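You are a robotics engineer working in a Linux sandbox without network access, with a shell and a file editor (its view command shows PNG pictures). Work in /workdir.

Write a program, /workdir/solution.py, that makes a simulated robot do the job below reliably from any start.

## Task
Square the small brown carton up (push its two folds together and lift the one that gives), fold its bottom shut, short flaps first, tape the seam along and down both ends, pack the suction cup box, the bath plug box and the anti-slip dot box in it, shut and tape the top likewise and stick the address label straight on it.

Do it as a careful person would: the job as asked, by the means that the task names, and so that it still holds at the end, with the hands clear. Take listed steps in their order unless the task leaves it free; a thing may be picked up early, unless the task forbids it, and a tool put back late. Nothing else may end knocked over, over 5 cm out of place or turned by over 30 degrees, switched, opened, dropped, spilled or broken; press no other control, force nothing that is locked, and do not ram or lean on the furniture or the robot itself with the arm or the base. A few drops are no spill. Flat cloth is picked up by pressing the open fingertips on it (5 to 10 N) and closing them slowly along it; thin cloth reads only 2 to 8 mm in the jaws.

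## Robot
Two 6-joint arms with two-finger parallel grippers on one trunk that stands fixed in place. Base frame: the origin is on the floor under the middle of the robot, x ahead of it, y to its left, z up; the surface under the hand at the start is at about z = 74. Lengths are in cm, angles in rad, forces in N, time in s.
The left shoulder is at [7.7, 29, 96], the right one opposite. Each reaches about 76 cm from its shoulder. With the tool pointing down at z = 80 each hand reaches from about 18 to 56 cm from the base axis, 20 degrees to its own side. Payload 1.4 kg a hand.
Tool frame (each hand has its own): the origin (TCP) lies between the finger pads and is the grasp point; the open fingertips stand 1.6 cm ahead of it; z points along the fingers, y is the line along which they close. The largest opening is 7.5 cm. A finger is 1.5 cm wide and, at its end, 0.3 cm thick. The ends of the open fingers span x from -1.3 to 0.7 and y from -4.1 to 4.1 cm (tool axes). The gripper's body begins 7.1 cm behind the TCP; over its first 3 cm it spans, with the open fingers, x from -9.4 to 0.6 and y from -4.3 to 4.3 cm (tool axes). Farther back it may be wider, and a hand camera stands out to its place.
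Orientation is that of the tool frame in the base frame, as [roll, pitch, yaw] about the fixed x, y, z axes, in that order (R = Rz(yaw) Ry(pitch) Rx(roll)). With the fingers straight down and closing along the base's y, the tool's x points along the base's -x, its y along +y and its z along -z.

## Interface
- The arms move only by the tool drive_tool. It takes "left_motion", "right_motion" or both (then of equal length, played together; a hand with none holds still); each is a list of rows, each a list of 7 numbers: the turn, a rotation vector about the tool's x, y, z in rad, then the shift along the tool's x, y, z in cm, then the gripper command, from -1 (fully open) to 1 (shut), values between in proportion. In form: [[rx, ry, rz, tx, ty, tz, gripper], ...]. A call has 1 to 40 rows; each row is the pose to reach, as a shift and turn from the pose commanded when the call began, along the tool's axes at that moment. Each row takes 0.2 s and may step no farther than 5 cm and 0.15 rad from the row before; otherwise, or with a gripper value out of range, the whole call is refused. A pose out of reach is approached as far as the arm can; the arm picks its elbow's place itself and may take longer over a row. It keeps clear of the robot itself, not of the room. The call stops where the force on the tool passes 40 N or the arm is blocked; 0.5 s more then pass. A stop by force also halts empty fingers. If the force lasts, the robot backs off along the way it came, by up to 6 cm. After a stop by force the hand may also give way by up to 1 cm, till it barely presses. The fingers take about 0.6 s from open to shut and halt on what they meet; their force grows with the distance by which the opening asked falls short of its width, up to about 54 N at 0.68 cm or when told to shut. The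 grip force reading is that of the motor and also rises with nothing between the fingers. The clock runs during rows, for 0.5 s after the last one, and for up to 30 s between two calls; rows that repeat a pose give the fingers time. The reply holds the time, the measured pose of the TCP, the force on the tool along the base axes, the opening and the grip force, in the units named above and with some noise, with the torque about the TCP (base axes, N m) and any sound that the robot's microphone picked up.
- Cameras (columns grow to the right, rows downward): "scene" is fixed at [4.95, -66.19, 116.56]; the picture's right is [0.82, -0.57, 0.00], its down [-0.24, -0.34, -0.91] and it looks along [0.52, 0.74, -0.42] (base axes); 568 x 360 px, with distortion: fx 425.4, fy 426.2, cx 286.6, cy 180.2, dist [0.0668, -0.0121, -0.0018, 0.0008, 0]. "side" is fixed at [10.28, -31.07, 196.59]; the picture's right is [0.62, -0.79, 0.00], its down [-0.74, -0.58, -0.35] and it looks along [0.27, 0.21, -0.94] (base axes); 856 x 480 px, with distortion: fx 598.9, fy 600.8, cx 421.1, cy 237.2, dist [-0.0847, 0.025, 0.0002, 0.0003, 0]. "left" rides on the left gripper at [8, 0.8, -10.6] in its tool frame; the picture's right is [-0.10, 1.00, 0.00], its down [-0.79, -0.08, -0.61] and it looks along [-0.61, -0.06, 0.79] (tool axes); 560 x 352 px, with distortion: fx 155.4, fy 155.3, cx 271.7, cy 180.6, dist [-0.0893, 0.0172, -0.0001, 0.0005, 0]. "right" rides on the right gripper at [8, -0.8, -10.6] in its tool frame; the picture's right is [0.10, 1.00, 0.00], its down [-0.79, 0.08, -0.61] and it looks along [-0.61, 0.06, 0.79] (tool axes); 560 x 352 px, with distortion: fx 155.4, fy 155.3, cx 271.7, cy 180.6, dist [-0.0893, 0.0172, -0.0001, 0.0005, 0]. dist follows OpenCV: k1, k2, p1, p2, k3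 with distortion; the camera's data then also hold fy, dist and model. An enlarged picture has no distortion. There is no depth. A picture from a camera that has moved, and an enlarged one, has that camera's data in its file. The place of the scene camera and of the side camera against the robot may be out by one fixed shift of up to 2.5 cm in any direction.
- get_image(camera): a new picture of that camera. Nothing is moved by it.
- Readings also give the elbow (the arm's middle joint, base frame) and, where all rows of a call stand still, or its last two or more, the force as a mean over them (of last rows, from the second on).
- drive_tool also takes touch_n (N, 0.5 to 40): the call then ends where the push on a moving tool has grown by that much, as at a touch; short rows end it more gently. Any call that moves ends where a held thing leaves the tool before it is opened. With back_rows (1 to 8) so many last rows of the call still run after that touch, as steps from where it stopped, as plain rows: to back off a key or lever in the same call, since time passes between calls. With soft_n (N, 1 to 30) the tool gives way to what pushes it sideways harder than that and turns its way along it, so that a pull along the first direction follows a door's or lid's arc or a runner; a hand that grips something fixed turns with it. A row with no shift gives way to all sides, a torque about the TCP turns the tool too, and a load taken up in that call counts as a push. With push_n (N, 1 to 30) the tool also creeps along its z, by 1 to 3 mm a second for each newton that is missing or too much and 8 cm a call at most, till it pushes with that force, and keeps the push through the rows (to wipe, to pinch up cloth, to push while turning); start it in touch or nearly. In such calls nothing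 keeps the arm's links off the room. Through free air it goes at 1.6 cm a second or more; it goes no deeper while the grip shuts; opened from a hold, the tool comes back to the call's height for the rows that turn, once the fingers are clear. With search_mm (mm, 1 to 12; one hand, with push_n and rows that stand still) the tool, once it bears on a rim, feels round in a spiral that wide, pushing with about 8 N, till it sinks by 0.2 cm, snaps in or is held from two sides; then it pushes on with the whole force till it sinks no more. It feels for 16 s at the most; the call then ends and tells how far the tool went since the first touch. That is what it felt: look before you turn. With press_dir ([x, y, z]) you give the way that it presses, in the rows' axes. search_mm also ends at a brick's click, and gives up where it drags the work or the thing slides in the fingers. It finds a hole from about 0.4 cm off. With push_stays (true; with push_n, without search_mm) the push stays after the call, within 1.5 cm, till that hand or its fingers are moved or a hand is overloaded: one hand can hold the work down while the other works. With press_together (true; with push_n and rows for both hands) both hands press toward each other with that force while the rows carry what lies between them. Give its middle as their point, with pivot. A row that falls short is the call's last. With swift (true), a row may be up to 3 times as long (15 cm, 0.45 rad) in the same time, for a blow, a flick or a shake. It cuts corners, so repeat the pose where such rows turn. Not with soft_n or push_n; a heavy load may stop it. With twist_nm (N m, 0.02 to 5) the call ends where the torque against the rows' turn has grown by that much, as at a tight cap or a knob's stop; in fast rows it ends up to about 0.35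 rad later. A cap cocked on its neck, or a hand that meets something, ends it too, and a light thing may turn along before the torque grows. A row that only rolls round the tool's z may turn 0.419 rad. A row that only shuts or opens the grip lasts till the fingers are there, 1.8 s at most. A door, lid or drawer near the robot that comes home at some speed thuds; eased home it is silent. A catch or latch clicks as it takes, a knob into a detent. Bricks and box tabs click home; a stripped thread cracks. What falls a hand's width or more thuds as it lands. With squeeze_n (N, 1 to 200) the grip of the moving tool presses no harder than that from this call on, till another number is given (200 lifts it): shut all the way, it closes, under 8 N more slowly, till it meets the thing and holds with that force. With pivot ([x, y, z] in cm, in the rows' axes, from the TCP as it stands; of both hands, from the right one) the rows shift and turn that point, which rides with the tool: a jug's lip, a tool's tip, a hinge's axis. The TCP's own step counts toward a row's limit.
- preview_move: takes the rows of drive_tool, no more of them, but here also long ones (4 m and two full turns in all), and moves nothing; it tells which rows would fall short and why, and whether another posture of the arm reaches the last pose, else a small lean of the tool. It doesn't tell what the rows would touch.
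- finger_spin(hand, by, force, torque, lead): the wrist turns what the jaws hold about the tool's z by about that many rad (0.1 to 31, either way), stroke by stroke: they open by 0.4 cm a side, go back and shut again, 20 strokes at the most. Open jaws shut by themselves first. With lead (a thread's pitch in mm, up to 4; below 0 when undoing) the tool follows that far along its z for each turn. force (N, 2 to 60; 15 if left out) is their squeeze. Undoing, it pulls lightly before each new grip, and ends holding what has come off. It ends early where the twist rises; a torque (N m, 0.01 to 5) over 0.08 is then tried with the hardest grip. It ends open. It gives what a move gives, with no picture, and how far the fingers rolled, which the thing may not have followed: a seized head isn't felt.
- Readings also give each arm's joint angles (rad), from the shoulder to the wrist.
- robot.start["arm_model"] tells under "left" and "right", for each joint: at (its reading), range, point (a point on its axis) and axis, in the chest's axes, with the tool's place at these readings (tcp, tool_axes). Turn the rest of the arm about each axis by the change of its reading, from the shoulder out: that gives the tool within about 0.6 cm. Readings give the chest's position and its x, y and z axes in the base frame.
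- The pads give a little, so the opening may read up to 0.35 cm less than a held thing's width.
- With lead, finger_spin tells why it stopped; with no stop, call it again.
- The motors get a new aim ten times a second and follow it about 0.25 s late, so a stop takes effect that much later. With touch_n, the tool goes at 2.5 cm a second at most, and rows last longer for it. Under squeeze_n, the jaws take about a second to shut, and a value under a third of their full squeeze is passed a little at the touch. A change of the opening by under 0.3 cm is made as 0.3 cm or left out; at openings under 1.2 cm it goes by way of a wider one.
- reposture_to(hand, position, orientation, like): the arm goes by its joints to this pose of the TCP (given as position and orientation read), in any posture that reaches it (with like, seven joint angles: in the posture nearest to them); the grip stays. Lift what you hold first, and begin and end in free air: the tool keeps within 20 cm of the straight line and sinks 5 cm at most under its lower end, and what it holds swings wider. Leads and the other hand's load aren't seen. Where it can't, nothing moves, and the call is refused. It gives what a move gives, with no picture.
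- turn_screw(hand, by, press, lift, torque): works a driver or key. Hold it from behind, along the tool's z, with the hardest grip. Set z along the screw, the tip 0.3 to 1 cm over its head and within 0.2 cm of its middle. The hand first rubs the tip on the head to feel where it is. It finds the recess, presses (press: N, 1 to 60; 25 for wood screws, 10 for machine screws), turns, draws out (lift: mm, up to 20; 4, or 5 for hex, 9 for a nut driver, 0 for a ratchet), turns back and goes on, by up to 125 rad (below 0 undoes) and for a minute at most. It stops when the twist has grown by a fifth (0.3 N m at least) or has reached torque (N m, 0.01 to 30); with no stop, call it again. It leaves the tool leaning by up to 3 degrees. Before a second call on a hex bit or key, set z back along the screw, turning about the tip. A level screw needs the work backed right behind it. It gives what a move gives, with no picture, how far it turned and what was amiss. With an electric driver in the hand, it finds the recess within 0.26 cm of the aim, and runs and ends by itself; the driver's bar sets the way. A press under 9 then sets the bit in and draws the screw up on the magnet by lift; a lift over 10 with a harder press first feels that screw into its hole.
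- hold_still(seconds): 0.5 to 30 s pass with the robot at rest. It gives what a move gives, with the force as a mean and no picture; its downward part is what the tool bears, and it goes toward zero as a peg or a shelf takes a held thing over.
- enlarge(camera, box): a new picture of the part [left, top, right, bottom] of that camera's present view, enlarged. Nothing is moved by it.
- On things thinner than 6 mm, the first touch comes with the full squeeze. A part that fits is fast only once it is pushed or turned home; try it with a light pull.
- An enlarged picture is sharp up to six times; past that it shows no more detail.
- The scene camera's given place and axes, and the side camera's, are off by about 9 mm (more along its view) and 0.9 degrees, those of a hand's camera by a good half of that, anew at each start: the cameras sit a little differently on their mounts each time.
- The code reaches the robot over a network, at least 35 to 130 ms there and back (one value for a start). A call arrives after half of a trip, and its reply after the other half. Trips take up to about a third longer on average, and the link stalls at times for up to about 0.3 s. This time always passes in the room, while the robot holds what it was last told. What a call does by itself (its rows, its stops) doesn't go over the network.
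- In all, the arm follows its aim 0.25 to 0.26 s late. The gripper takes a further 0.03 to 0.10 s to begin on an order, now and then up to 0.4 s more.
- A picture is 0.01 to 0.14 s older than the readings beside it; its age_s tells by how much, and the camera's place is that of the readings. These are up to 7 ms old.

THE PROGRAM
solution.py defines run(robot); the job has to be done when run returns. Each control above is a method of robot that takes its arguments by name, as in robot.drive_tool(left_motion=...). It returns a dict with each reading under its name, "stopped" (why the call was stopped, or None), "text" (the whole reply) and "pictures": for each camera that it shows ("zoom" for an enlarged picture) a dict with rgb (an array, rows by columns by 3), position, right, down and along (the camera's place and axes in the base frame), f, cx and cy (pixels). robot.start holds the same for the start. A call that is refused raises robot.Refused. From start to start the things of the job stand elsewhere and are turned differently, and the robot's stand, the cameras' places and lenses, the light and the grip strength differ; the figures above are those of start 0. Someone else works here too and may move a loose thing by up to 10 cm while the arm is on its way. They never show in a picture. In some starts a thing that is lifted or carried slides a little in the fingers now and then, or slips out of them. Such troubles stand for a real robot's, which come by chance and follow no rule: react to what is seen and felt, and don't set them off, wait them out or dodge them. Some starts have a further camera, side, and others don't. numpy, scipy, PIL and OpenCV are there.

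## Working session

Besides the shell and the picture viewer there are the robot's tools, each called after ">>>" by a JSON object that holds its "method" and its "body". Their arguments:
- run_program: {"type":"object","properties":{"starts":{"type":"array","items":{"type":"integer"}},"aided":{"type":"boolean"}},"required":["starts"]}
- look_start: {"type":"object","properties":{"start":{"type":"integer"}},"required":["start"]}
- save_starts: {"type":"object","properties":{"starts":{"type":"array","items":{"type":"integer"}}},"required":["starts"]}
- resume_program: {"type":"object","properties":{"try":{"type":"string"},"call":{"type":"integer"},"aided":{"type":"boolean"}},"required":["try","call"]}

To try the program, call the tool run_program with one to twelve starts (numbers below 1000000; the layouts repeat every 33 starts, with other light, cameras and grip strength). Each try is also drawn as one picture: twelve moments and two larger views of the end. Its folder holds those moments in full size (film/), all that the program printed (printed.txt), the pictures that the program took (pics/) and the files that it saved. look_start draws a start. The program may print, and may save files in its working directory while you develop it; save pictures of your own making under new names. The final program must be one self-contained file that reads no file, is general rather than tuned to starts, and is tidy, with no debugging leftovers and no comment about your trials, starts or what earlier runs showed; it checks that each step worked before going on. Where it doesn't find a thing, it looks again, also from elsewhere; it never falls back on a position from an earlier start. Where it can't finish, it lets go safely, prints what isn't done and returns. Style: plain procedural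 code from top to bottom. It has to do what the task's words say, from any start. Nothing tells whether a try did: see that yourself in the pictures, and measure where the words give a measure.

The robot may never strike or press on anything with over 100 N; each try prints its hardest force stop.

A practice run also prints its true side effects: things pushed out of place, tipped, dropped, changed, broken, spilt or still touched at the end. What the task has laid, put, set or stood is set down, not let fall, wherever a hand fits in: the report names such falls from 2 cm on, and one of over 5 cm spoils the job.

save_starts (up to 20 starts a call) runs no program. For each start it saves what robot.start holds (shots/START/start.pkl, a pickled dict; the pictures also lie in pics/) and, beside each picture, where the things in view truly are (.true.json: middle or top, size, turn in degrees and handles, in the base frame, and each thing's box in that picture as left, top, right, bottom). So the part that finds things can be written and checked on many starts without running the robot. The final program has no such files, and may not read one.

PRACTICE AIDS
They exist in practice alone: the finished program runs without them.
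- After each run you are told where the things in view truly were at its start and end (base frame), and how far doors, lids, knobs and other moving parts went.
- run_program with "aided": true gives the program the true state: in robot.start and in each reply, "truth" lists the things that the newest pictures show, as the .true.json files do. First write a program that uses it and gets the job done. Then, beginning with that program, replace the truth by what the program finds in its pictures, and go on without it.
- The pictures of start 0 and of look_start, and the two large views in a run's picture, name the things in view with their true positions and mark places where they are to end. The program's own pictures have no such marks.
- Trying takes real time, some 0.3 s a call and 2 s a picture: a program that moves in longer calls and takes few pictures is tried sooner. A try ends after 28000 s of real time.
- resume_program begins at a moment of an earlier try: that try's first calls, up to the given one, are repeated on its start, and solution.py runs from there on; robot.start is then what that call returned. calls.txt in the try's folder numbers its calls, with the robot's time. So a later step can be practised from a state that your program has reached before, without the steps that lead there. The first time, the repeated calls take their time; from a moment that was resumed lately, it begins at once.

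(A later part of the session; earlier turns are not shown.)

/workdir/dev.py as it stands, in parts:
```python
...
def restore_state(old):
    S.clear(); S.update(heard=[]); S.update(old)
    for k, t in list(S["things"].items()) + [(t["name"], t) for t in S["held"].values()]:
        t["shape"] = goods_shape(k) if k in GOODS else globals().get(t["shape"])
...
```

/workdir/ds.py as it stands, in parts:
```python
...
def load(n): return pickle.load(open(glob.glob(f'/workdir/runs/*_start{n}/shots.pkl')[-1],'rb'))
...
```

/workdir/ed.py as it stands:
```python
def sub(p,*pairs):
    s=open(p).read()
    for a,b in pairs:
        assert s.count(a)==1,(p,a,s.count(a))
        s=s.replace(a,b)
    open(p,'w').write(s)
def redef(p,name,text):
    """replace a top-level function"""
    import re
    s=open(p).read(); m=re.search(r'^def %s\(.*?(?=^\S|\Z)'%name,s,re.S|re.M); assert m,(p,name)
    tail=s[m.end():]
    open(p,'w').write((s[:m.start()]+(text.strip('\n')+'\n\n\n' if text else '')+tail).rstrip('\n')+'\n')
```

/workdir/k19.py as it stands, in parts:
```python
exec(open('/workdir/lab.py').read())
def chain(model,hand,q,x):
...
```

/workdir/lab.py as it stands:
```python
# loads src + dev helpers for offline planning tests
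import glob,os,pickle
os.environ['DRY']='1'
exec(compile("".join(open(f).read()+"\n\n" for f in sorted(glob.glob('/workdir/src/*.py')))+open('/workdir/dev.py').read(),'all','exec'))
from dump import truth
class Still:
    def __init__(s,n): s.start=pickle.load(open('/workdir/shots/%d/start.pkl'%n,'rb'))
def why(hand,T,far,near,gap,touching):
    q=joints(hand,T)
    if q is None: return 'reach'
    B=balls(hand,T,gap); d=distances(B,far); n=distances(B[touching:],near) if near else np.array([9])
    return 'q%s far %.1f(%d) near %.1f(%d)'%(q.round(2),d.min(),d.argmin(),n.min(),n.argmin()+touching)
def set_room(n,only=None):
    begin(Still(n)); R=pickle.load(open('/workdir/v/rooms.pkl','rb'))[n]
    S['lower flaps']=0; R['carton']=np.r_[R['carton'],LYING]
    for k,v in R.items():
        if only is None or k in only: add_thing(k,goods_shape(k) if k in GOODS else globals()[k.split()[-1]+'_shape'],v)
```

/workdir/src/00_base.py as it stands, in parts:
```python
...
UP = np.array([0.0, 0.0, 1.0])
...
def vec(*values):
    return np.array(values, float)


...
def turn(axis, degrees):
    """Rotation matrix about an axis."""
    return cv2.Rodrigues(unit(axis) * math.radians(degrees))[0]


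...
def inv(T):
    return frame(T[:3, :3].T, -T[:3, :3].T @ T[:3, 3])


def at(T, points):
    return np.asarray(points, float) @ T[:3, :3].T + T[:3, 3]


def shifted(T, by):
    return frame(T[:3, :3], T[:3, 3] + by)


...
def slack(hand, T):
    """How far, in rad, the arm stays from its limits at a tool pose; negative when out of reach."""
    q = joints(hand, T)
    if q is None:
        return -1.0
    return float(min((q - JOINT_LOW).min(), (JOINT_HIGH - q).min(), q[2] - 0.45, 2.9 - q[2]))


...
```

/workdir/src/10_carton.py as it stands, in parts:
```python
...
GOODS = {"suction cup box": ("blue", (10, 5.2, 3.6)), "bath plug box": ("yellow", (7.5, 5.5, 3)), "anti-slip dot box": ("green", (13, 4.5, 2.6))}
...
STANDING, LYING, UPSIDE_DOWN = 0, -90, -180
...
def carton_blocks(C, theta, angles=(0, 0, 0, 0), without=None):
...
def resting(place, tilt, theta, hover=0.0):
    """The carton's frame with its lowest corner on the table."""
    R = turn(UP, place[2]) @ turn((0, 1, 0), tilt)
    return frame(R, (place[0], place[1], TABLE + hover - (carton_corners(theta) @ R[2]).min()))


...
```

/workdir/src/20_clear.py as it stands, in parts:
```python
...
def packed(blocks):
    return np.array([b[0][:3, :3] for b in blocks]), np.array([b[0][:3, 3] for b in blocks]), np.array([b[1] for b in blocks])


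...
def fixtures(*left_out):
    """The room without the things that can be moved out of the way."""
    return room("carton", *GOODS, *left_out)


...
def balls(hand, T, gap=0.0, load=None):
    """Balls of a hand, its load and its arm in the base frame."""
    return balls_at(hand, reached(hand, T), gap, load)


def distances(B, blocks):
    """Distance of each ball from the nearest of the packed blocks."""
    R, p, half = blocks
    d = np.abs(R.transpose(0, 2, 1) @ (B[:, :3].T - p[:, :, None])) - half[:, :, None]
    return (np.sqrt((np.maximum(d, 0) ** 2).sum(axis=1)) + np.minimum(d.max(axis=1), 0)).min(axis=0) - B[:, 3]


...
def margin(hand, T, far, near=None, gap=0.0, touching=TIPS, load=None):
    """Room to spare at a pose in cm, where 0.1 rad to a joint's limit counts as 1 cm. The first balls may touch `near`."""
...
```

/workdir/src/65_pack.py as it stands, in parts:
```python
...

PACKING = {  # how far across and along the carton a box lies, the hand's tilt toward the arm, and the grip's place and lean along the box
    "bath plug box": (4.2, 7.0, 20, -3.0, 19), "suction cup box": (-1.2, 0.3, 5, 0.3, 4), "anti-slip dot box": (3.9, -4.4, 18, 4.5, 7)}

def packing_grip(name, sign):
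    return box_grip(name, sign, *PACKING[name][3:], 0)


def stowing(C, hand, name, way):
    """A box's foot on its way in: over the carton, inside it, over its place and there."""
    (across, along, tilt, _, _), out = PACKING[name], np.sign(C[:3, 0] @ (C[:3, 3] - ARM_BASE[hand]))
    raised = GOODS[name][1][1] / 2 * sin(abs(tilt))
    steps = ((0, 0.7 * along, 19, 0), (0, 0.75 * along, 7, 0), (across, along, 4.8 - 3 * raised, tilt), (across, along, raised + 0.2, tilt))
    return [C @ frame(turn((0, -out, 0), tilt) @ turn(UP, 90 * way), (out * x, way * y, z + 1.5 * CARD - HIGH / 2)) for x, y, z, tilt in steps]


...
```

```bash
cd /workdir && cat src/10_carton.py && cat exp/all.py && cat f.py && grep -n "GOODS" src/30_sight.py | head -3
```

```text
# ---------------------------------------------------------------- the things on the table
# A thing is a set of coloured blocks (pose, half sizes, colour) that depends on a few numbers, first of all x, y and turn.

TABLE = 74.0


def sin(degrees):
    return math.sin(math.radians(degrees))


def cos(degrees):
    return math.cos(math.radians(degrees))


def yaw_of(v):
    return math.degrees(math.atan2(v[1], v[0]))


def block(T, size, kind=""):
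    return T, np.asarray(size, float) / 2, kind


def ring(T, inner, outer, height, kind):
    """A twelve-sided stand-in for a ring."""
    middle = frame(None, ((inner + 0.99 * outer) / 2, 0, 0))
    return [block(T @ frame(turn(UP, a)) @ middle, (0.99 * outer - inner, 0.53 * outer, height), kind) for a in range(0, 360, 30)]


def on_table(numbers, height=0.0):
    return frame(turn(UP, numbers[2]), (numbers[0], numbers[1], TABLE + height))


def add_thing(name, shape, numbers):
    S["things"][name] = dict(shape=shape, numbers=np.array(numbers, float))


def numbers_of(name):
    return S["things"][name]["numbers"]


def parts_of(name, numbers=None):
    return S["things"][name]["shape"](numbers_of(name) if numbers is None else numbers)


GOODS = {"suction cup box": ("blue", (10, 5.2, 3.6)), "bath plug box": ("yellow", (7.5, 5.5, 3)), "anti-slip dot box": ("green", (13, 4.5, 2.6))}


def goods_shape(name):
    kind, size = GOODS[name]
    return lambda numbers: [block(on_table(numbers, size[2] / 2), size, kind)]


# The carton's frame: origin in the middle of the tube, z toward the end that is worked on next, x toward the long wall
# that is the far one when it stands. Its numbers: x, y, turn, the angle of its corners, those of the upper flaps and its tilt.

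LONG, WIDE, HIGH, FLAP, CARD = 22.0, 15.0, 10.1, 7.6, 0.35
FAR, NEAR, LEFT, RIGHT = SIDES = range(4)
STANDING, LYING, UPSIDE_DOWN = 0, -90, -180
PLACE, THETA, FLAPS, LONG_FLAPS, SHORT_FLAPS, TILT = slice(3), 3, slice(4, 8), slice(4, 6), slice(6, 8), 8


def wall(side, theta):
    """Middle of a wall, its direction round the tube, its outward normal, half its length and half its height."""
    across, sign = vec(sin(theta), -cos(theta), 0), 1 if side in (FAR, LEFT) else -1
    if side in (FAR, NEAR):
        normal = vec(sign, 0, 0)
        return sign * across * WIDE / 2 + normal * CARD / 2, vec(0, 1, 0), normal, LONG / 2, HIGH / 2
    normal = sign * vec(cos(theta), sin(theta), 0)
    return vec(0, sign * LONG / 2, 0) + normal * CARD / 2, across, normal, WIDE / 2, HIGH / 2 - CARD


def flap(side, theta, angle, end=1):
    """Middle of a flap's hinge, the hinge's direction, the flap's direction, its outward normal and half its width."""
    middle, along, normal, half, high = wall(side, theta)
    out = UP * end
    return middle + out * high, along, out * cos(angle) - normal * sin(angle), normal * cos(angle) + out * sin(angle), half - 0.45


def carton_blocks(C, theta, angles=(0, 0, 0, 0), without=None):
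    blocks = []
    for side in SIDES:
        middle, along, normal, half, high = wall(side, theta)
        blocks.append(block(C @ frame(np.column_stack([along, normal, cross(along, normal)]), middle), (2 * (half + CARD), CARD, 2 * high), "card"))
        for end, angle in [(-1, S["lower flaps"])] + [(1, angles[side])] * (side != without):
            hinge, along, out, normal, half = flap(side, theta, angle, end)
            blocks.append(block(C @ frame(np.column_stack([along, out, cross(along, out)]), hinge + out * FLAP / 2), (2 * half, FLAP, CARD), "card"))
    return blocks


def carton_corners(theta):
    low = HIGH / 2 + (CARD / 2 if S["lower flaps"] else FLAP)
    return np.array([(x * (WIDE / 2 * sin(theta) + CARD), y * (LONG / 2 + CARD) - x * WIDE / 2 * cos(theta), z)
                     for x in (-1, 1) for y in (-1, 1) for z in (-low, HIGH / 2 + FLAP)])


def resting(place, tilt, theta, hover=0.0):
    """The carton's frame with its lowest corner on the table."""
    R = turn(UP, place[2]) @ turn((0, 1, 0), tilt)
    return frame(R, (place[0], place[1], TABLE + hover - (carton_corners(theta) @ R[2]).min()))


def bulk(C, theta):
    """One block round the carton."""
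    corners = carton_corners(theta)
    return block(C @ frame(None, corners.mean(axis=0)), np.ptp(corners, axis=0))


def carton_shape(numbers):
    return carton_blocks(resting(numbers, numbers[TILT], numbers[THETA]), numbers[THETA], numbers[FLAPS])


def carton():
    """The carton's frame and the angle of its corners."""
    numbers = numbers_of("carton")
    return resting(numbers, numbers[TILT], numbers[THETA]), numbers[THETA]


def carton_but(which, values):
    """The carton's numbers with some of them changed."""
    numbers = numbers_of("carton").copy()
    numbers[which] = values
    return numbers
def experiment(robot):
    if not RESUME and not DRY and int(robot.start["pictures"]["scene"]["rgb"].sum()) % 2:
        robot.start = dict(robot.start, pictures={k: v for k, v in robot.start["pictures"].items() if k != "side"}); log("! NO SIDE")
    left = carry_out(robot, steps()[S.get("step", 0):])
    log("! LEFT", [s[0] for s in left][:1])
#!/usr/bin/env python3
# final build
import glob,re
parts=[]
for f in sorted(glob.glob('/workdir/src/*.py')):
    parts.append("".join(l for l in open(f) if not l.rstrip().endswith('#DEV')).strip('\n'))
code="\n\n\n".join(parts)+"\n"
compile(code,'solution.py','exec')
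for w in ('log(','state(robot','snap(','#DEV','"dev"','checkpoint'):
    for l in code.split('\n'):
        if re.search(r'(?<![\w.])'+re.escape(w),l): print('LEFTOVER',l)
open('/workdir/solution.py','w').write(code); print(len(code.split('\n')),'lines')
37:    for kind, _ in GOODS.values():
```

```bash
cd /workdir && export OMP_NUM_THREADS=1 && cp -r src old/src_ctx14 && python - <<'E'
from ed import *
sub('src/65_pack.py',
('''PACKING = {  # how far across and along the carton a box lies, the hand's tilt toward the arm, and the grip's place and lean along the box
    "bath plug box": (4.2, 7.0, 20, -3.0, 19), "suction cup box": (-1.2, 0.3, 5, 0.3, 4), "anti-slip dot box": (3.9, -4.4, 18, 4.5, 7)}''',
'''PACKING = {  # how far across and along the carton a box is laid, its turn, the hand's tilt toward the arm, and the grip's place and lean along the box
    "bath plug box": (4.2, 7.0, 0, 20, -3.0, 19), "suction cup box": (-1.7, -0.5, 15, 5, 0.3, 4), "anti-slip dot box": (3.9, -4.4, 0, 18, 4.5, 7)}'''),
('*PACKING[name][3:], 0)','*PACKING[name][4:], 0)'),
('(across, along, tilt, _, _), out = PACKING[name]','(across, along, yaw, tilt), out = PACKING[name][:4]'),
('@ turn(UP, 90 * way), (out','@ turn(UP, way * (90 + out * yaw)), (out'))
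E
cat > k11.py <<'E'
exec(open('/workdir/lab.py').read())
n,old=pickle.load(open('/workdir/runs/068_start135/ck_s7.pkl','rb')); restore_state(old)
far=fixtures()
def rep(place,name,key,way=-1):
    C=resting(place,STANDING,90); PACKING[name]=key
    bl=carton_blocks(C,90)
    F=stowing(C,'right',name,way); T=[f@packing_grip(name,1) for f in F]
    if min(slack('right',t) for t in T)<0: return 'unreach'
    l,w,h=GOODS[name][1]
    Ts=T[2:]+[shifted(T[-1],UP*2),shifted(T[-1],UP*4)]
    d=[min(distances(balls('right',t,w+0.8),packed([bl[3*s],bl[3*s+2]])).min() for t in Ts) for s in SIDES]
    p=at(inv(F[-1])@C,(0.75,way*3.25,0)); e=np.abs(p[:2])-(l/2,w/2)
    return 'r%.1f F%.1f N%.1f L%.1f R%.1f b%.1f'%(min(margin('right',t,far) for t in T),*d,np.linalg.norm(np.maximum(e,0))+min(0,e.max()))
places=[vec(42,-12,46),vec(42,-10,52),vec(42,-6,52)]
for name,keys in (("suction cup box",[(-1.2,.3,0,5,.3,4),(-1.7,-.5,15,5,.3,4),(-1.5,-.5,15,5,.3,4),(-1.5,-.5,20,5,.3,4),(-1.5,-.5,20,5,-1,4),(-1.8,-.5,20,5,-1,4),(-1.8,-.5,20,5,-2,4),(-2,-.5,20,5,-2,0),(-2,-.5,20,3,-2,4),(-2,-.5,15,3,-2,4),(-2.2,-.5,10,0,-2,4),(-2.2,-.5,0,0,0,4)]),):
    for k in keys: print(name[:4],k,*[rep(p,name,k) for p in places],sep=' | ')
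E
python k11.py
```

```text
suct | (-1.2, 0.3, 0, 5, 0.3, 4) | r2.2 F1.6 N0.4 L1.5 R0.5 b-0.3 | r2.2 F1.7 N0.4 L1.5 R0.5 b-0.3 | r1.6 F1.5 N0.4 L1.5 R0.5 b-0.3
suct | (-1.7, -0.5, 15, 5, 0.3, 4) | r1.8 F1.0 N0.1 L0.3 R1.6 b1.1 | r1.7 F1.1 N0.1 L0.3 R1.6 b1.1 | r1.0 F0.9 N0.1 L0.3 R1.6 b1.1
suct | (-1.5, -0.5, 15, 5, 0.3, 4) | r1.8 F0.9 N0.3 L0.3 R1.6 b0.9 | r1.7 F1.0 N0.3 L0.3 R1.6 b0.9 | r1.0 F0.8 N0.3 L0.3 R1.6 b0.9
suct | (-1.5, -0.5, 20, 5, 0.3, 4) | r1.6 F0.7 N-0.3 L0.2 R1.8 b1.1 | r1.5 F0.7 N-0.3 L0.2 R1.8 b1.1 | r0.7 F0.6 N-0.3 L0.2 R1.8 b1.1
suct | (-1.5, -0.5, 20, 5, -1, 4) | r1.5 F0.6 N0.1 L-1.0 R3.0 b1.1 | r1.5 F0.6 N0.1 L-1.0 R3.0 b1.1 | r0.6 F0.6 N0.1 L-1.0 R3.0 b1.1
suct | (-1.8, -0.5, 20, 5, -1, 4) | r1.5 F0.6 N-0.2 L-1.0 R3.0 b1.4 | r1.5 F0.7 N-0.2 L-1.0 R3.0 b1.4 | r0.6 F0.6 N-0.2 L-1.0 R3.0 b1.4
suct | (-1.8, -0.5, 20, 5, -2, 4) | r1.5 F0.6 N0.2 L-1.8 R4.0 b1.4 | r1.4 F0.6 N0.2 L-1.8 R4.0 b1.4 | r0.6 F0.6 N0.2 L-1.8 R4.0 b1.4
suct | (-2, -0.5, 20, 5, -2, 0) | r1.5 F1.2 N-0.3 L-1.2 R3.2 b1.6 | r1.4 F1.2 N-0.3 L-1.2 R3.2 b1.6 | r0.6 F1.2 N-0.3 L-1.2 R3.2 b1.6
suct | (-2, -0.5, 20, 3, -2, 4) | r1.5 F0.1 N0.5 L-1.8 R4.0 b1.5 | r1.4 F0.2 N0.5 L-1.8 R4.0 b1.5 | r0.6 F0.1 N0.5 L-1.8 R4.0 b1.5
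suct | (-2, -0.5, 15, 3, -2, 4) | r1.7 F0.2 N0.7 L-1.9 R3.8 b1.2 | r1.6 F0.3 N0.7 L-1.9 R3.8 b1.2 | r0.9 F0.2 N0.7 L-1.9 R3.8 b1.2
suct | (-2.2, -0.5, 10, 0, -2, 4) | r1.9 F-0.4 N0.7 L-1.8 R3.7 b1.0 | r1.9 F-0.3 N0.7 L-1.8 R3.7 b1.0 | r1.1 F-0.4 N0.7 L-1.8 R3.7 b1.0
suct | (-2.2, -0.5, 0, 0, 0, 4) | r2.2 F0.5 N0.1 L0.4 R1.6 b0.4 | r2.2 F0.6 N0.1 L0.4 R1.6 b0.4 | r1.6 F0.4 N0.1 L0.4 R1.6 b0.3
```

```bash
cd /workdir && cat src/60_tape.py && grep -n "confirm(" src/*.py
```

```text
# ---------------------------------------------------------------- taping
# The gun's foot: origin under the middle of the roll as it lies, x toward the nose, z along the roll's axis.

ROLLER, ROLLER_RADIUS = vec(10.55, -5.86, 2.9), 1.15
TAPE_DOWN = 5.0  # the tape goes so far down the ends
END = LONG / 2 + CARD + ROLLER_RADIUS
RUN = ((-END - 3.5, -TAPE_DOWN, 0), (-END, ROLLER_RADIUS, 0), (-3, ROLLER_RADIUS, 0), (2, ROLLER_RADIUS, -20), (8, ROLLER_RADIUS, -48),
       (END, 0, -48), (END, -TAPE_DOWN, -48), (END + 2, -TAPE_DOWN, -25), (END + 7, -TAPE_DOWN, -18))  # the roller's places and the gun's tilt
CENTRE_OF_WEIGHT, GUN_WEIGHT, HANDLE_WIDE = vec(-1.5, -1, 2.9), 4.5, 2.1
GUN_BALLS = np.array([(10.4, -5.6, z, 1.3) for z in (-1.4, 1.4)] + [(8, -4.3, z, 1.6) for z in (-1.2, 1.2)] + [(5.5, -3, 0, 2.7)]
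                     + [(3.4 * cos(a), 3.4 * sin(a), z, 2.1) for a in range(0, 360, 45) for z in (-0.8, 0.8)]
                     + [(x, -2.8, 0, 1.8) for x in (-8, -11, -14, -17)]) + (0, 0, 2.9, 0)


def gun_shape(numbers):
    G = on_table(numbers, 2.9)
    roll = ring(shifted(G, UP * 0.12), 3.7, 5.35, 4.7, "tape") + ring(shifted(G, UP * 2.5), 0, 3.7, 0.1, "steel blue")
    handle = block(G @ frame(None, (-12.37, -2.7, 0)), (12.85, 1.85, 3), "steel blue")
    return roll + [handle, (*handle[:2], ""), block(G, (10, 10, 5.8)), block(G @ frame(None, (7, -3.8, 0)), (9.5, 6.5, 5.8))]


def gun_grip(way, lean, x=-8.0):
    """Tool pose on the gun's handle; the hand's camera is over the roll (way 1) or away from it (way -1)."""
    return tool((x, -2.8, 2.4), (sin(lean), 0, -cos(lean)), (way, 0, 0))


WORKING_GRIP = gun_grip(1, 10)
GUN_LOAD = outline("gun", inv(WORKING_GRIP))


def shift_gun(robot, places):
    keys = [key for key in product((1, -1), range(-20, 71, 10), (-8.5, -11, -14, -17)) if handle_room(gun_grip(*key)) > 0.3]
    shift(robot, "gun", [("right", gun_grip(way, lean, x), (x + 8.5) / 2 - abs(lean - 15) / 60) for way, lean, x in keys], places)


def handle_room(grip):
    """How far the open fingers of a grip stay from the gun's roll."""
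    fingers = FINGER_BALLS.copy()
    fingers[:, 1] = (fingers[:, 1] + 3) * FINGER_SIDES
    points = at(grip, fingers[:, :3])
    return (np.maximum(np.linalg.norm(points[:, :2], axis=1) - 5.4, points[:, 2] - 5.5) - fingers[:, 3]).min()


def gun_fits(place, far):
    """How far the lying gun stays from other things and within the table's edges."""
    return min(distances(outline("gun", on_table(place)), far).min(), over_table(place) - 6)


def fetch_gun(robot):
    """Take the gun in the grip for taping; if it lies wrong for that, turn it on the table first."""
    look(robot, "gun")
    far, beside_it, lying = room("gun"), room("gun", "table"), numbers_of("gun")
    if grip_room("right", "gun", lying, WORKING_GRIP, far) < 0.4:
        places = []
        for place in map(np.array, product(range(12, 64, 3), range(-66, 0, 3), range(-90, 151, 10))):
            from_carton = np.hypot(*(numbers_of("carton")[:2] - place[:2]))
            if from_carton > 22 and over_table(place) > 7 and grip_room("right", "gun", place, WORKING_GRIP, far) > 0.7 and gun_fits(place, beside_it) > 1.2:
                way = np.linalg.norm(vec(*(place - lying)[:2], wrap(place[2] - lying[2]) / 5))
                places.append((place, min(gun_fits(place, beside_it), 3.0) / 2 + min(from_carton, 32) / 6 - way / 20))
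        shift_gun(robot, places)
    take(robot, "right", "gun", WORKING_GRIP)


def return_gun(robot):
    """Lay the gun back where it was at first."""
    look(robot, "gun")
    far, home = room("gun", "table"), S["gun's place"]
    for _ in range(3):
        off = numbers_of("gun") - home
        if np.hypot(*off[:2]) < 2.5 and abs(wrap(off[2])) < 14:
            return
        offs = [vec(*off) for off in product((0, -1, 1), (0, -1, 1), (0, -8, 8))]
        shift_gun(robot, [(home + off, min(2.0, gun_fits(home + off, far)) - np.linalg.norm(off / vec(1, 1, 8)) / 3) for off in offs])
    raise Failed("the gun is not back in its place")


def seam_frame(C):
    """Origin in the middle of the shut flaps, x along the seam to the left, z up."""
    along = C[:3, 1] * np.sign(C[1, 1])
    return frame(turn(UP, yaw_of(along)), at(C, (0, 0, (HIGH + CARD) / 2)))


def rolling(B, along, height, tilt):
    """The gun with its roller's axis at a place in the seam's frame; tilt 0 has the nose down, more has it forward."""
    x, y = vec(sin(tilt), 0, -cos(tilt)), vec(-cos(tilt), 0, -sin(tilt))
    R = np.column_stack([x, y, cross(x, y)])
    return B @ frame(R, vec(along, 0, height) - R @ ROLLER)


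def straddle(B, hold, height):
    along, lean, sign = hold
    return B @ tool((along, 0, height), (-sin(lean), 0, -cos(lean)), (sign, 0, 0), TIP)


def plan_straddle(B, near):
    """The worth and the hold of the best way for the left hand to keep both flaps shut while the tape is begun."""
    far, options = fixtures("gun"), [(-9.0, None)]
    gun = balls("right", rolling(B, 0, ROLLER_RADIUS, 0) @ WORKING_GRIP, 2.2, GUN_LOAD)
    for hold in product((6, 8), range(0, 51, 10), (1, -1)):
        spare = min(margin("left", straddle(B, hold, 7), far, near, 7.5), margin("left", straddle(B, hold, 0), far, None, 5))
        if spare > 0:
            options.append((min(spare, 1.5, between(gun, balls("left", straddle(B, hold, 0), 5)) / 2) - hold[1] / 100, hold))
    return max(options)


def taping_room(C, theta):
    """The room to spare for both hands while a seam is taped."""
    B, far, near = seam_frame(C), fixtures("gun"), packed(carton_blocks(C, theta, [90] * 4))
    spare = min(margin("right", rolling(B, *key) @ WORKING_GRIP, far, None, 2.2, load=GUN_LOAD) for key in RUN)
    return spare if spare < 0 else min(spare, plan_straddle(B, near)[0], plan_beside(B, near)[0])


def beside(B, hold, height):
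    """The left hand's two fingertips on the far flap, clear of the gun's lane."""
    along, out, sign, splay, lean = hold
    return B @ tool((along, -out, height), (-sin(lean), sin(splay) * cos(lean), -cos(splay) * cos(lean)), (0, sign, 0), TIP)


def plan_beside(B, near):
    """The room to spare and the hold beside the lane that keeps farthest from the gun's run and the room."""
    far, options = fixtures("gun"), []
    right = np.vstack([balls("right", rolling(B, *key) @ WORKING_GRIP, 2.2, GUN_LOAD) for key in RUN[2:]])
    for hold in [(along, out, sign, splay, lean) for along in (0, 3, 6) for out in (5, 6) for sign in (1, -1) for splay in (15, 30, 45) for lean in (0, 15, 30, 45)]:
        T = beside(B, hold, 0)
        spare = margin("left", T, far, near, 0.0)
        if spare > 0.3:
            spare = min(spare + 0.5, margin("left", beside(B, hold, 4), far, near, 0.0) + 0.5, between(right, balls("left", T, 0.0)), 2.0)
            options.append((spare - hold[1] / 3 - (hold[3] + hold[4]) / 100, spare, hold))
    return max(options, default=(0, -9, None))[1:]


def hold_flaps(robot):
    """Press both long flaps shut with the left hand; gives its hold."""
    B = seam_frame(carton()[0])
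    hold = plan_straddle(B, packed(carton_blocks(*carton(), [90] * 4)))[1]
    log("! straddle", hold, float(taping_room(*carton())))  #DEV
    if hold is None:
        raise Failed("the seam is out of reach")
    travel(robot, "left", straddle(B, hold, 7), OPEN)
    confirm(robot, "carton")
    B, sprung = seam_frame(carton()[0]), numbers_of("carton").copy()
    move(robot, "left", straddle(B, hold, 4), bearing("left", straddle(B, hold, 2.5), -UP * 8), cm=1)
    aside = B[:3, 1] * at(inv(B) @ S["pose"]["left"], TIP)[1]
    drive(robot, {"left": line(S["aim"]["left"], bearing("left", straddle(B, hold, 0), -UP * 15 - 2 * aside), least=8)}, {"left": gap_command(4.8)})
    log("  straddle at", at(inv(B) @ S["pose"]["left"], TIP))  #DEV
    numbers_of("carton")[LONG_FLAPS] = 90
    look(robot, "carton", [carton_but(FLAPS.start + side, 45) for side in (FAR, NEAR)], free=())
    if numbers_of("carton")[LONG_FLAPS].min() < 70:
        move(robot, "left", straddle(B, hold, 1), straddle(B, hold, 8))
        numbers_of("carton")[:] = sprung
        raise Failed("the long flaps do not shut")
    return hold


def run_gun(robot, hold):
    """Run the gun up the right end, along the seam and down the left end, while the left hand holds the carton.

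    Tells by the sounds whether the tape came off in one piece."""
    r, B = ROLLER_RADIUS, seam_frame(carton()[0])
    S["B"] = B  #DEV
    second_hold = plan_beside(B, packed(carton_blocks(*carton(), [90] * 4)))[1]
    if second_hold is None:
        raise Failed("the seam is out of reach")

    def roll(*keys, cm=1.0):
        """Take the roller through places along and above the seam, each with a tilt and the forces there; gives where it has got to."""
        move(robot, "right", *[carrying("right", rolling(B, *key[:3]), B[:3, 0] * key[3] + UP * key[4], ROLLER) for key in keys], cm=cm, rad=0.08)
        gun_state(robot, keys[-1])  #DEV
        return at(inv(B) @ S["pose"]["right"] @ inv(grip_of("right")), ROLLER)

    def tear_off(along, tilt):
        S["heard"].clear()
        for height in (6, 10, 14):
            roll((along, height, tilt, 0, 0), cm=2)
            if "snap" in S["heard"]:
                break

    def give_up(reason):
        roll((-END - 3.5, 0, 0, 0, 0))
        tear_off(-END - 3.5, 0)
        move(robot, "left", straddle(B, hold, 1), straddle(B, hold, 8))
        numbers_of("carton")[LONG_FLAPS] = 55
        raise Failed(reason)

    travel(robot, "right", carrying("right", rolling(B, *RUN[0])))
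    see_grip(robot, "right")
    checkpoint(robot, "ready%d" % S["lower flaps"])  #DEV
    sag = np.clip(-TAPE_DOWN - roll((-END - 1, -TAPE_DOWN, 0, 0, 0))[2], -1, 1)
    S["heard"].clear()
    roll((-END, sag - TAPE_DOWN, 0, 7, 0))
    S["heard"] = [sound for sound in S["heard"] if sound == "rip"]
    on_wall = roll((-END, -3, 0, 6, 1), (-END, -1.5, 0, 3, 0))[0]
    if "rip" not in S["heard"]:
        give_up("the tape does not catch")
    for pull in range(16):
        along, _, height = roll((-END, -0.3, 0, 2.5, pull))
        if height > 0.6 * r and along > on_wall + 0.55 or height > 1.8 * r:
            break
    if roll((r + 0.7 - END, r, 0, 1 + pull / 2, -3), (3 - END, r, 0, 2, -7), (-3, r, 0, 2, -7))[0] < -8:
        give_up("the roller does not get over the edge")
    snap(robot, "top", at(B, (-8, 0, -3)), 14)  #DEV
    move(robot, "left", straddle(B, hold, 1), straddle(B, hold, 7))
    travel(robot, "left", beside(B, second_hold, 4), SHUT)
    move(robot, "left", beside(B, second_hold, 0), bearing("left", beside(B, second_hold, 0), -UP * 12), cm=1)
    roll((2, r, -20, 0, -7), (8, r, -48, 0, -7))
    roll((END - 2, r, -48, 0, -6), (END - 1, r, -48, 0, -4))
    for pull in range(12):
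        if roll((END - 0.5, r, -48, pull, -4))[2] < 0.4:
            break
    move(robot, "left", bearing("left", beside(B, second_hold, 0), -UP * 15 + B[:3, 0] * 3))
    roll((END + 0.3, -0.8, -48, 0, 0), (END, -1.2, -48, -2, 0), (END, -2, -48, -6, -1), (END, -3.5, -48, -6, -1), cm=0.7)
    whole = "snap" not in S["heard"]
    for pull in range(12):
        if roll((END, -TAPE_DOWN, -48, -6, -pull), cm=0.7)[2] < 0.6 - TAPE_DOWN:
            break
    snap(robot, "down", at(B, (8, 0, 0)), 25)  #DEV
    roll((END + 0.5, -TAPE_DOWN, -48, 0, 0))
    roll(*[(END + 0.8 + (tilt + 48) / 22, -TAPE_DOWN, tilt, 0, 0) for tilt in (-38, -28, -18)], (*RUN[-1], 0, 0))
    tear_off(END + 7, -10)
    move(robot, "left", beside(B, second_hold, 0), beside(B, second_hold, 4))
    return whole


def tape_seam(robot):
    whole = run_gun(robot, hold_flaps(robot))
    set_down(robot, "right", S["held"]["right"]["numbers"])
    look(robot, "carton", [carton_but(LONG_FLAPS, angles) for angles in ((55, 55), (90, 55), (55, 90))])
    lane = at(seam_frame(carton()[0]), [(x, y, 0.2) for x in range(-10, 11) for y in (-0.8, 0.8)])
    if not whole or numbers_of("carton")[LONG_FLAPS].min() < 75 or max(shows(robot, "tape", lane), default=1) < 0.5:
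        raise Failed("the tape does not hold the seam")
src/35_survey.py:197:def confirm(robot, name):
src/37_hold.py:41:    confirm(robot, name)
src/38_square.py:82:    confirm(robot, "carton")
src/38_square.py:101:    confirm(robot, "carton")
src/40_fold.py:84:    confirm(robot, "carton")
src/40_fold.py:144:    confirm(robot, "carton")
src/50_turn.py:74:    confirm(robot, "carton")
src/50_turn.py:115:    confirm(robot, "carton")
src/50_turn.py:189:    confirm(robot, "carton")
src/60_tape.py:140:    confirm(robot, "carton")
src/70_label.py:62:    confirm(robot, "feeder")
src/70_label.py:103:    confirm(robot, "carton")
```

```bash
cd /workdir && cat src/40_fold.py && cat l.py
```

```text
# ---------------------------------------------------------------- folding the flaps


def on_flap(C, theta, side, angle, along=0.0, off=0.3):
    """A point on a flap's outer face and the way to push it shut."""
    hinge, axis, out, normal, _ = flap(side, theta, angle)
    radius = np.interp(angle, (40, 90, 130), (6.2, 5.0, 5.9))
    return at(C, hinge + out * radius + normal * off + axis * along), -C[:3, :3] @ normal


def sides_for(C, theta, sides):
    """Which hand takes which of two opposite flaps."""
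    return dict(zip(HANDS, sorted(sides, key=lambda side: -at(C, wall(side, theta)[0]) @ vec(0.2, 1, 0))))


def push_flaps(robot, pose, angles, forces):
    """Fold two flaps toward each other; `pose` gives a hand's pose, its touching point and the way to push at an angle.

    Each hand's force is tuned on the way to what its flap needs."""
    aside = dict.fromkeys(HANDS, 0.0)
    for angle in angles:
        wanted, share = {hand: pose(hand, angle) for hand in HANDS}, np.interp(angle, (0, 20, 90), (0, 0.8, 1))
        for _ in range(4):
            move_both(robot, *[[bearing(hand, T, way * forces[hand] * share + aside[hand], point)] for hand, (T, point, way) in wanted.items()], cm=1.2)
            short_by = []
            for hand, (T, point, way) in wanted.items():
                miss = at(T, point) - at(S["pose"][hand], point)
                lag = miss @ unit(way)
                forces[hand] = float(np.clip(forces[hand] + 2.0 * lag, 2.0, 16.0))
                aside[hand] = np.clip(0.7 * aside[hand] + 2.0 * (miss - lag * unit(way)), -4, 4)
                short_by.append(np.linalg.norm(miss - min(lag, 0) * unit(way)))
            flap_state(robot, angle, short_by, forces)  #DEV
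            if max(short_by) < 1.0:
                break


def short_flap_pose(C, theta, side, hold, angle, off=0.3):
    """The open hand folds a short flap with its inner finger; the outer one ends outside the wall."""
    along, sign, splay, lean_high, lean_low = hold
    point, way = on_flap(C, theta, side, angle, along, off)
    _, axis, normal, _, _ = wall(side, theta)
    axis, normal = C[:3, :3] @ axis, C[:3, :3] @ normal
    lean = np.interp(angle, (45, 120), (lean_high, lean_low))
    z = -UP * cos(lean) - sign * axis * sin(lean) - normal * sin(splay)
    T = tool(point, z, cross(normal, z) * np.sign(cross(normal, z) @ axis) * sign)
    finger = vec(0, -3.9 * np.sign(T[:3, 1] @ normal), 1.6)
    return tip_at(point, T[:3, :3], finger), finger, way


def plan_short_flaps(C, theta):
    """The hold of each hand with the most room to spare, and that room."""
    who, far, best = sides_for(C, theta, (LEFT, RIGHT)), fixtures(), (-9.0, None)
    angles = (0, 45, 90, 130)
    near = [packed(carton_blocks(C, theta, (0, 0, a, a))) for a in angles]
    for along in (-3.5, 3.5):
        found = {}
        for hand, side in who.items():
            options = []
            for sign in (1, -1):
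                for splay in (0, 12):
                    def spare(lean, keys):
                        return min(margin(hand, short_flap_pose(C, theta, side, (along, sign, splay, lean, lean), angles[k], 2.5 if k == 0 else 0.8)[0],
                                          far, near[k], 7.5, FINGERS) for k in keys)
                    high = max((min(spare(lean, (0, 1)), 1.5) - abs(lean) / 100, lean) for lean in range(-40, 41, 10))
                    low = max((min(spare(lean, (2, 3)), 1.5) - abs(lean) / 100, lean) for lean in range(-20, 21, 5))
                    options.append((min(high[0], low[0]) - splay / 100, (along, sign, splay, high[1], low[1])))
            found[hand] = max(options)
        worth = min(worth for worth, _ in found.values())
        if worth > best[0]:
            best = worth, {hand: hold for hand, (_, hold) in found.items()}
    return best


def fold_short_flaps(robot):
    """Fold both short flaps in and squeeze each against its wall, so that they stay down."""
    who = sides_for(*carton(), (LEFT, RIGHT))
    worth, holds = plan_short_flaps(*carton())
    log("! short", float(worth), *holds.values())  #DEV

    def pose(hand, angle, off=0.3):
        return short_flap_pose(*carton(), who[hand], holds[hand], angle, off)

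    travel_both(robot, {hand: pose(hand, 0, 2.5)[0] for hand in HANDS}, dict.fromkeys(HANDS, OPEN))
    confirm(robot, "carton")
    forces = dict.fromkeys(HANDS, 5.5)
    push_flaps(robot, pose, (15, 30, 45, 60, 75), forces)
    if min(forces.values()) < 2.5:
        raise Failed("the fingers missed the short flaps")
    push_flaps(robot, pose, (90, 110, 130), forces)
    pressed = {hand: bearing(hand, pose(hand, 130)[0], -UP * 3) for hand in HANDS}
    drive(robot, {hand: line(S["aim"][hand], pressed[hand], least=8) for hand in HANDS}, dict.fromkeys(HANDS, gap_command(2.3 if S["lower flaps"] else 1.7)), squeeze_n=30)
    wait(robot, 4)
    carton_state(robot, "pinched"); state(robot)  #DEV
    drive(robot, {hand: [pose(hand, 130)[0]] * 3 for hand in HANDS}, dict.fromkeys(HANDS, OPEN), squeeze_n=200)
    move_both(robot, *[[pose(hand, angle)[0] for angle in (110, 90, 70, 50)] for hand in HANDS], cm=1.5)
    numbers_of("carton")[SHORT_FLAPS] = 90


def palm_pose(C, theta, side, hold, angle, off=0.3):
    """The open hand leans away from a flap: its upper fingertip folds the flap, its lower one comes to rest on the wall."""
    sign, splay, lean = hold
    point, way = on_flap(C, theta, side, angle, 0, off)
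    axis, normal = (C[:3, :3] @ v for v in wall(side, theta)[1:3])
    y = sign * (normal * cos(splay) - UP * sin(splay))
    z = -(UP * cos(splay) + normal * sin(splay)) * cos(lean) + axis * sin(lean)
    finger = vec(0, -sign * (palm_gap(splay) + 0.3) / 2, 1.6)
    return tool(point, z, cross(y, z), finger), finger, way


def palm_gap(splay):
    return min(7.5, 4.9 / cos(splay) - 0.3)


def plan_long_flaps(C, theta):
    """The hold of each hand with the most room to spare, and that room."""
    who, far, found = sides_for(C, theta, (FAR, NEAR)), fixtures(), {}
    stages = [(angle, off, packed(carton_blocks(C, theta, (angle, angle, 90, 90)))) for angle, off in ((0, 2.8), (45, 0.3), (90, 0))]
    for hand, side in who.items():
        options = []
        for hold in product((1, -1), (30, 35, 40, 45, 50), range(-60, 61, 10)):
            spare = min(margin(hand, palm_pose(C, theta, side, hold, angle, off)[0], far, near, palm_gap(hold[1])) for angle, off, near in stages)
            if spare > -1:
                T, finger, _ = palm_pose(C, theta, side, hold, 90)
                spare = min(spare, margin(hand, bearing(hand, T, -UP * 10, finger), far, None, 7.5) - 0.5)
            options.append((min(spare, 1.5) - abs(hold[2]) / 150 + (hold[1] - 50) / 30, hold))
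        found[hand] = max(options)
    return min(worth for worth, _ in found.values()), {hand: hold for hand, (_, hold) in found.items()}


def fold_long_flaps(robot):
    """Crease both long flaps shut; they spring half open again. A hand whose flap is creased already backs the carton up."""
    who = sides_for(*carton(), (FAR, NEAR))
    worth, holds = plan_long_flaps(*carton())
    log("! long", float(worth), *holds.values())  #DEV

    def pose(hand, angle, off=0.3):
        return palm_pose(*carton(), who[hand], holds[hand], angle, off)

    def pushing(hand, angle):
        T, finger, way = pose(hand, angle)
        return (T, finger, way) if numbers_of("carton")[FLAPS][who[hand]] < 33 else (pose(hand, 92)[0], finger, way * vec(1, 1, 0) - UP)

    travel_both(robot, {hand: pose(hand, 0, 2.8)[0] for hand in HANDS}, {hand: gap_command(palm_gap(holds[hand][1])) for hand in HANDS})
    confirm(robot, "carton")
    push_flaps(robot, pushing, (10, 22, 35, 48, 60, 72, 84, 94, 96), dict.fromkeys(HANDS, 7.0))
    wait(robot, 3)
    carton_state(robot, "pressed")  #DEV
    move_both(robot, *[[pose(hand, *step)[0] for step in ((90, 0.3), (65, 0.6), (35, 1), (0, 1))] for hand in HANDS], cm=1.0)
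    numbers_of("carton")[LONG_FLAPS] = 50
    look(robot, "carton", [carton_but(LONG_FLAPS, angles) for angles in ((45, 10), (10, 45))])
    if numbers_of("carton")[LONG_FLAPS].min() < 33:
        raise Failed("the long flaps do not stay half shut")
#!/usr/bin/env python3
# usage: l.py [RUNNO|-] [regex] [start] -> logs of all tries of a run
import sys,glob,os,re
a=sys.argv[1:]+[None]*3
n=max(int(os.path.basename(d).split('_')[0]) for d in glob.glob('/workdir/runs/*')) if a[0] in (None,'-') else int(a[0])
for d in sorted(glob.glob(f'/workdir/runs/{n:03d}_start{a[2] or "*"}'),key=lambda d:int(d.split('start')[-1])):
    print('==',os.path.basename(d),'layout',int(d.split('start')[-1])%33)
    f=d+'/log.txt' if os.path.exists(d+'/log.txt') else d+'/printed.txt'
    for l in open(f):
        if not a[1] or re.search(a[1],l): print(re.sub(r'\[ ','[',re.sub(' +',' ',l)).strip()[:230])
```

```bash
cd /workdir && ./l.py 71 "straddle at|shows|FAILED|NO SIDE" | cut -c1-170
```

```text
== 071_start168 layout 3
! NO SIDE
straddle at [8.71 -0.01 -0.03]
shows tape [1.]
!! FAILED tape the top the gun was moved
straddle at [8.81 -0.08 0.11]
shows tape [0.98]
shows white [0.01]
shows white [0.92 0.98]
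== 071_start169 layout 4
! NO SIDE
straddle at [8.75 0.32 0.04]
!! FAILED tape the bottom the tape does not hold the seam
straddle at [10.2 0.5 -0.09]
shows tape [1.]
straddle at [8.34 -0.7 0.66]
shows tape [1. 0.87]
shows white [0.13 0.08]
shows white [1. 1. 1.]
== 071_start171 layout 6
! NO SIDE
straddle at [8.72 -0.01 -0.1 ]
shows tape [0.25 1. ]
straddle at [8.82 0.08 0.11]
shows tape [0.3 0.76]
shows white [0.14 0.11]
shows white [1. 1.]
== 071_start172 layout 7
straddle at [8.77 -0.06 -0.26]
shows tape [0.48 0.94 0.87]
!! FAILED pack the bath plug box the bath plug box was moved
!! FAILED fold the long top flaps the long flaps do not stay half shut
!! FAILED fold the long top flaps the long flaps do not stay half shut
!! FAILED tape the top the carton was moved
straddle at [15.7 0.05 -6.38]
!! FAILED tape the top the tape does not catch
straddle at [11.4 -0.79 -1.24]
!! FAILED tape the top the tape does not catch
straddle at [11.55 -0.68 -1.31]
!! FAILED tape the top the long flaps do not shut
== 071_start173 layout 8
! NO SIDE
straddle at [8.57 0.09 0.01]
shows tape [1. 0.89]
straddle at [8.85 0.07 0.04]
!! FAILED tape the top the tape does not hold the seam
straddle at [10.11 -0.23 -0.07]
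shows tape [1. 0.79]
shows white [0. 0.06]
shows white [1. 1. 1.]
== 071_start177 layout 12
!! FAILED square the carton up the carton does not stay square
!! FAILED square the carton up the carton does not stay square
straddle at [8.68 0.07 -0.14]
shows tape [1. 0.]
!! FAILED fold the long top flaps the carton is not to be seen
!! FAILED fold the long top flaps the carton is not to be seen
!! FAILED fold the long top flaps the carton is not to be seen
!! FAILED fold the long top flaps the carton is not to be seen
== 071_start179 layout 14
! NO SIDE
straddle at [8.59 -0.08 -0. ]
shows tape [0.81]
!! FAILED turn the carton over the bath plug box was moved
!! FAILED pack the bath plug box the bath plug box is not to be seen
!! FAILED pack the bath plug box the bath plug box was moved
!! FAILED pack the bath plug box the bath plug box was moved
!! FAILED pack the bath plug box the bath plug box was moved
== 071_start183 layout 18
! NO SIDE
!! FAILED square the carton up the bath plug box slipped from the fingers
straddle at [8.55 0.11 0.15]
!! FAILED tape the bottom the gun slipped from the fingers
straddle at [7.23 -0.24 2.79]
!! FAILED tape the bottom the tape does not hold the seam
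!! FAILED tape the bottom the suction cup box is not to be seen
!! FAILED tape the bottom the suction cup box is not to be seen
```

```bash
cd /workdir && grep -n -B32 "FAILED tape the bottom" runs/071_start169/log.txt | sed 's/  */ /g; s/\[ /[/g' | cut -c1-175
```

```text
67-#123 t270 gripped R p[54. -42.6 76.5] e[-0.7 -0.8 -0. ] a1.7 F[-5 -1 7] g2.2
68-#131 see gun [56. -39.8] [41.] err [0. 0.] [0] s51 n91 d0.37
69-#142 t296 gripped R p[51.6 -47.3 76.5] e[-0.9 -0.8 0.1] a2.1 F[-2 1 1] g2.2
70-! straddle (8, 30, 1) 1.16
71- straddle at [8.75 0.32 0.04]
72-#150 see carton [40.3 -5. ] [43. 88. 92. 93. 90. 90. 0.] err [0.3 0.3] [0 0 2 3 -7 -7] s78 n169 d0.17 [69, 61, 57]
73-#153 see in hand [-0. -1.8] [0.4 0.3 -0. -0.2] s86 n86 d2.60 ck ready0 call 153
74-#154 roll [-13.5 -5. 0. 0. 0. ] -> [-13.5 0.8 -6.1] -0 gun [0.4 0.1 -0.2] box [0.3 0.3]
75-#155 roll [-12.5 -4. 0. 7. 0. ] -> [-11.9 1.1 -5.5] 1 gun [-0.2 0.2 -0.1] box [0.3 0.3]
76- #156 drive_tool heard: rip
77-#156 roll [-12.5 -1.5 0. 3. 0. ] -> [-12.3 0.9 -2.5] 0 gun [0.1 0.1 -0.1] box [0.3 0.3]
78-#157 roll [-12.5 -0.3 0. 2.5 0. ] -> [-12.3 0.8 -1.3] 1 gun [0.2 0.2 -0.2] box [0.3 0.3]
79-#158 roll [-12.5 -0.3 0. 2.5 1. ] -> [-12.4 0.5 -0.8] 0 gun [0.2 0.1 -0.2] box [0.3 0.3]
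80-#159 roll [-12.5 -0.3 0. 2.5 2. ] -> [-12.4 0.1 -0.2] -0 gun [0.2 0.1 -0.2] box [0.3 0.3]
81-#160 roll [-12.5 -0.3 0. 2.5 3. ] -> [-11.9 -0.6 0.9] -0 gun [0.2 0.2 -0.2] box [0.3 0.3]
82-#161 roll [-12.5 -0.3 0. 2.5 4. ] -> [-11. -0.8 1.5] 1 gun [0.3 0.1 -0.2] box [0.3 0.3]
83- #162 drive_tool heard: snap, rip, rip
84-#162 roll [-3. 1.2 0. 2. -7. ] -> [-2.2 -0.6 1.3] 1 gun [0.3 0. -0.1] box [0.3 0.3]
85- #167 drive_tool heard: rip, rip, rip, rip
86-#167 roll [8. 1.2 -48. 0. -7. ] -> [6.7 0.4 1.2] -51 gun [0.2 -0.1 -0.4] box [0.3 0.5]
87- #168 drive_tool heard: rip
88-#168 roll [11.5 1.2 -48. 0. -4. ] -> [9.9 0.6 1.4] -52 gun [0.3 -0.2 -0.6] box [0.3 0.5]
89-#169 roll [12. 1.2 -48. 0. -4. ] -> [10.5 0.6 1.4] -51 gun [0.3 -0.2 -0.6] box [0.3 0.5]
90-#170 roll [12. 1.2 -48. 1. -4. ] -> [13.6 -0.3 -0.8] -46 gun [0.3 -0.2 -0.8] box [0.3 0.5]
91- #172 drive_tool heard: rip, rip
92-#172 roll [12.5 -3.5 -48. -6. -1. ] -> [12. 0.4 -4.4] -48 gun [0.8 -0.2 -0.8] box [0.3 0.5]
93-#173 roll [12.5 -5. -48. -6. 0. ] -> [12. 0.3 -5.5] -48 gun [0.7 -0.2 -0.8] box [0.3 0.5]
94-#175 roll [13. -5. -48. 0. 0.] -> [13.1 0.1 -5.8] -48 gun [0.3 -0.3 -0.8] box [0.3 0.5]
95-#176 roll [19.5 -5. -18. 0. 0. ] -> [19.4 0.4 -6. ] -18 gun [0.4 -0.1 -0.7] box [0.3 0.5]
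96- #177 drive_tool the left forearm leant on something, up to 6 N | heard: snap
97-#177 roll [19.5 6. -10. 0. 0. ] -> [19.6 0.1 5.1] -10 gun [0.9 -0. -0.6] box [0.3 0.3]
98-#184 see carton [40.1 -5.4] [43. 88. 89. 87. 90. 90. 0.] err [0. -0.1] [0 0 -2 -3 -7 -7] s84 n176 d0.16 [75, 68, 71, 75]
99:!! FAILED tape the bottom the tape does not hold the seam
```

```bash
cd /workdir && grep -n -B26 "FAILED tape the top" runs/071_start173/log.txt | sed 's/  */ /g; s/\[ /[/g' | cut -c1-175
```

```text
175-#406 see in hand [0. -0.9] [0.1 0.1 0. 0.1] s46 n76 d2.87 ck ready90 call 406
176-#407 roll [-13.5 -5. 0. 0. 0. ] -> [-13.3 -0.1 -5.1] 0 gun [0.4 0.1 -0.4] box [0.5 -0.6]
177- #408 drive_tool heard: rip, snap, rip, snap, rip
178-#408 roll [-12.5 -4.9 0. 7. 0. ] -> [-12.1 -0.2 -5. ] 1 gun [-0. 0.2 -0.2] box [0.5 -0.6]
179- #409 drive_tool heard: snap, rip
180-#409 roll [-12.5 -1.5 0. 3. 0. ] -> [-12.5 0.1 -1.7] 0 gun [0.3 0.1 -0.3] box [0.5 -0.6]
181-#410 roll [-12.5 -0.3 0. 2.5 0. ] -> [-12.6 0.2 -0.5] 0 gun [0.3 0.1 -0.4] box [0.5 -0.6]
182-#411 roll [-12.5 -0.3 0. 2.5 1. ] -> [-12.6 -0.2 0. ] -0 gun [0.3 0.2 -0.3] box [0.5 -0.6]
183-#412 roll [-12.5 -0.3 0. 2.5 2. ] -> [-12. -0.5 0.9] 1 gun [0.3 0.1 -0.4] box [0.5 -0.6]
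184- #413 drive_tool heard: rip, rip
185-#413 roll [-3. 1.2 0. 2. -7. ] -> [-2.7 -0.4 1.3] 1 gun [0.3 0.1 -0. ] box [0.5 -0.6]
186- #418 drive_tool heard: rip, rip, rip, rip
187-#418 roll [8. 1.2 -48. 0. -7. ] -> [7.7 0. 1.3] -48 gun [0.1 -0. -0.3] box [0.5 -0.6]
188- #419 drive_tool heard: rip
189-#419 roll [11.5 1.2 -48. 0. -4. ] -> [11.1 0. 1.5] -49 gun [0.1 -0. -0.5] box [0.5 -0.6]
190-#420 roll [12. 1.2 -48. 0. -4. ] -> [12.5 -0. 0.7] -47 gun [0.1 0. -0.5] box [0.5 -0.6]
191-#421 roll [12. 1.2 -48. 1. -4. ] -> [13.8 0.3 -0.9] -44 gun [0.2 0.1 -0.5] box [0.5 -0.6]
192- #423 drive_tool heard: rip, rip
193-#423 roll [12.5 -3.5 -48. -6. -1. ] -> [12.3 0.3 -3.9] -48 gun [0.5 -0.2 -0.5] box [0.5 -0.6]
194- #424 drive_tool heard: snap, rip
195-#424 roll [12.5 -5. -48. -6. 0. ] -> [12.3 0.2 -5. ] -48 gun [0.5 -0.1 -0.5] box [0.5 -0.6]
196-#426 roll [13. -5. -48. 0. 0.] -> [13.5 -0.4 -5. ] -48 gun [0.1 0.1 -0.6] box [0.5 -0.6]
197-#427 roll [19.5 -5. -18. 0. 0. ] -> [19.4 0.6 -5.4] -18 gun [0.3 0.2 -0.5] box [0.5 -0.6]
198- #428 drive_tool heard: snap
199-#428 roll [19.5 6. -10. 0. 0. ] -> [19.5 0.2 6.1] -10 gun [0.5 0.1 -0.5] box [0.5 -0.6]
200-#435 see carton [44.1 -10.4] [56. 91. 94. 86. 90. 90. -0.] err [-0.1 -0.5] [0 0 4 -4 0 0] s90 n175 d0.13 [81, 68, 75, 81]
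201:!! FAILED tape the top the tape does not hold the seam
```

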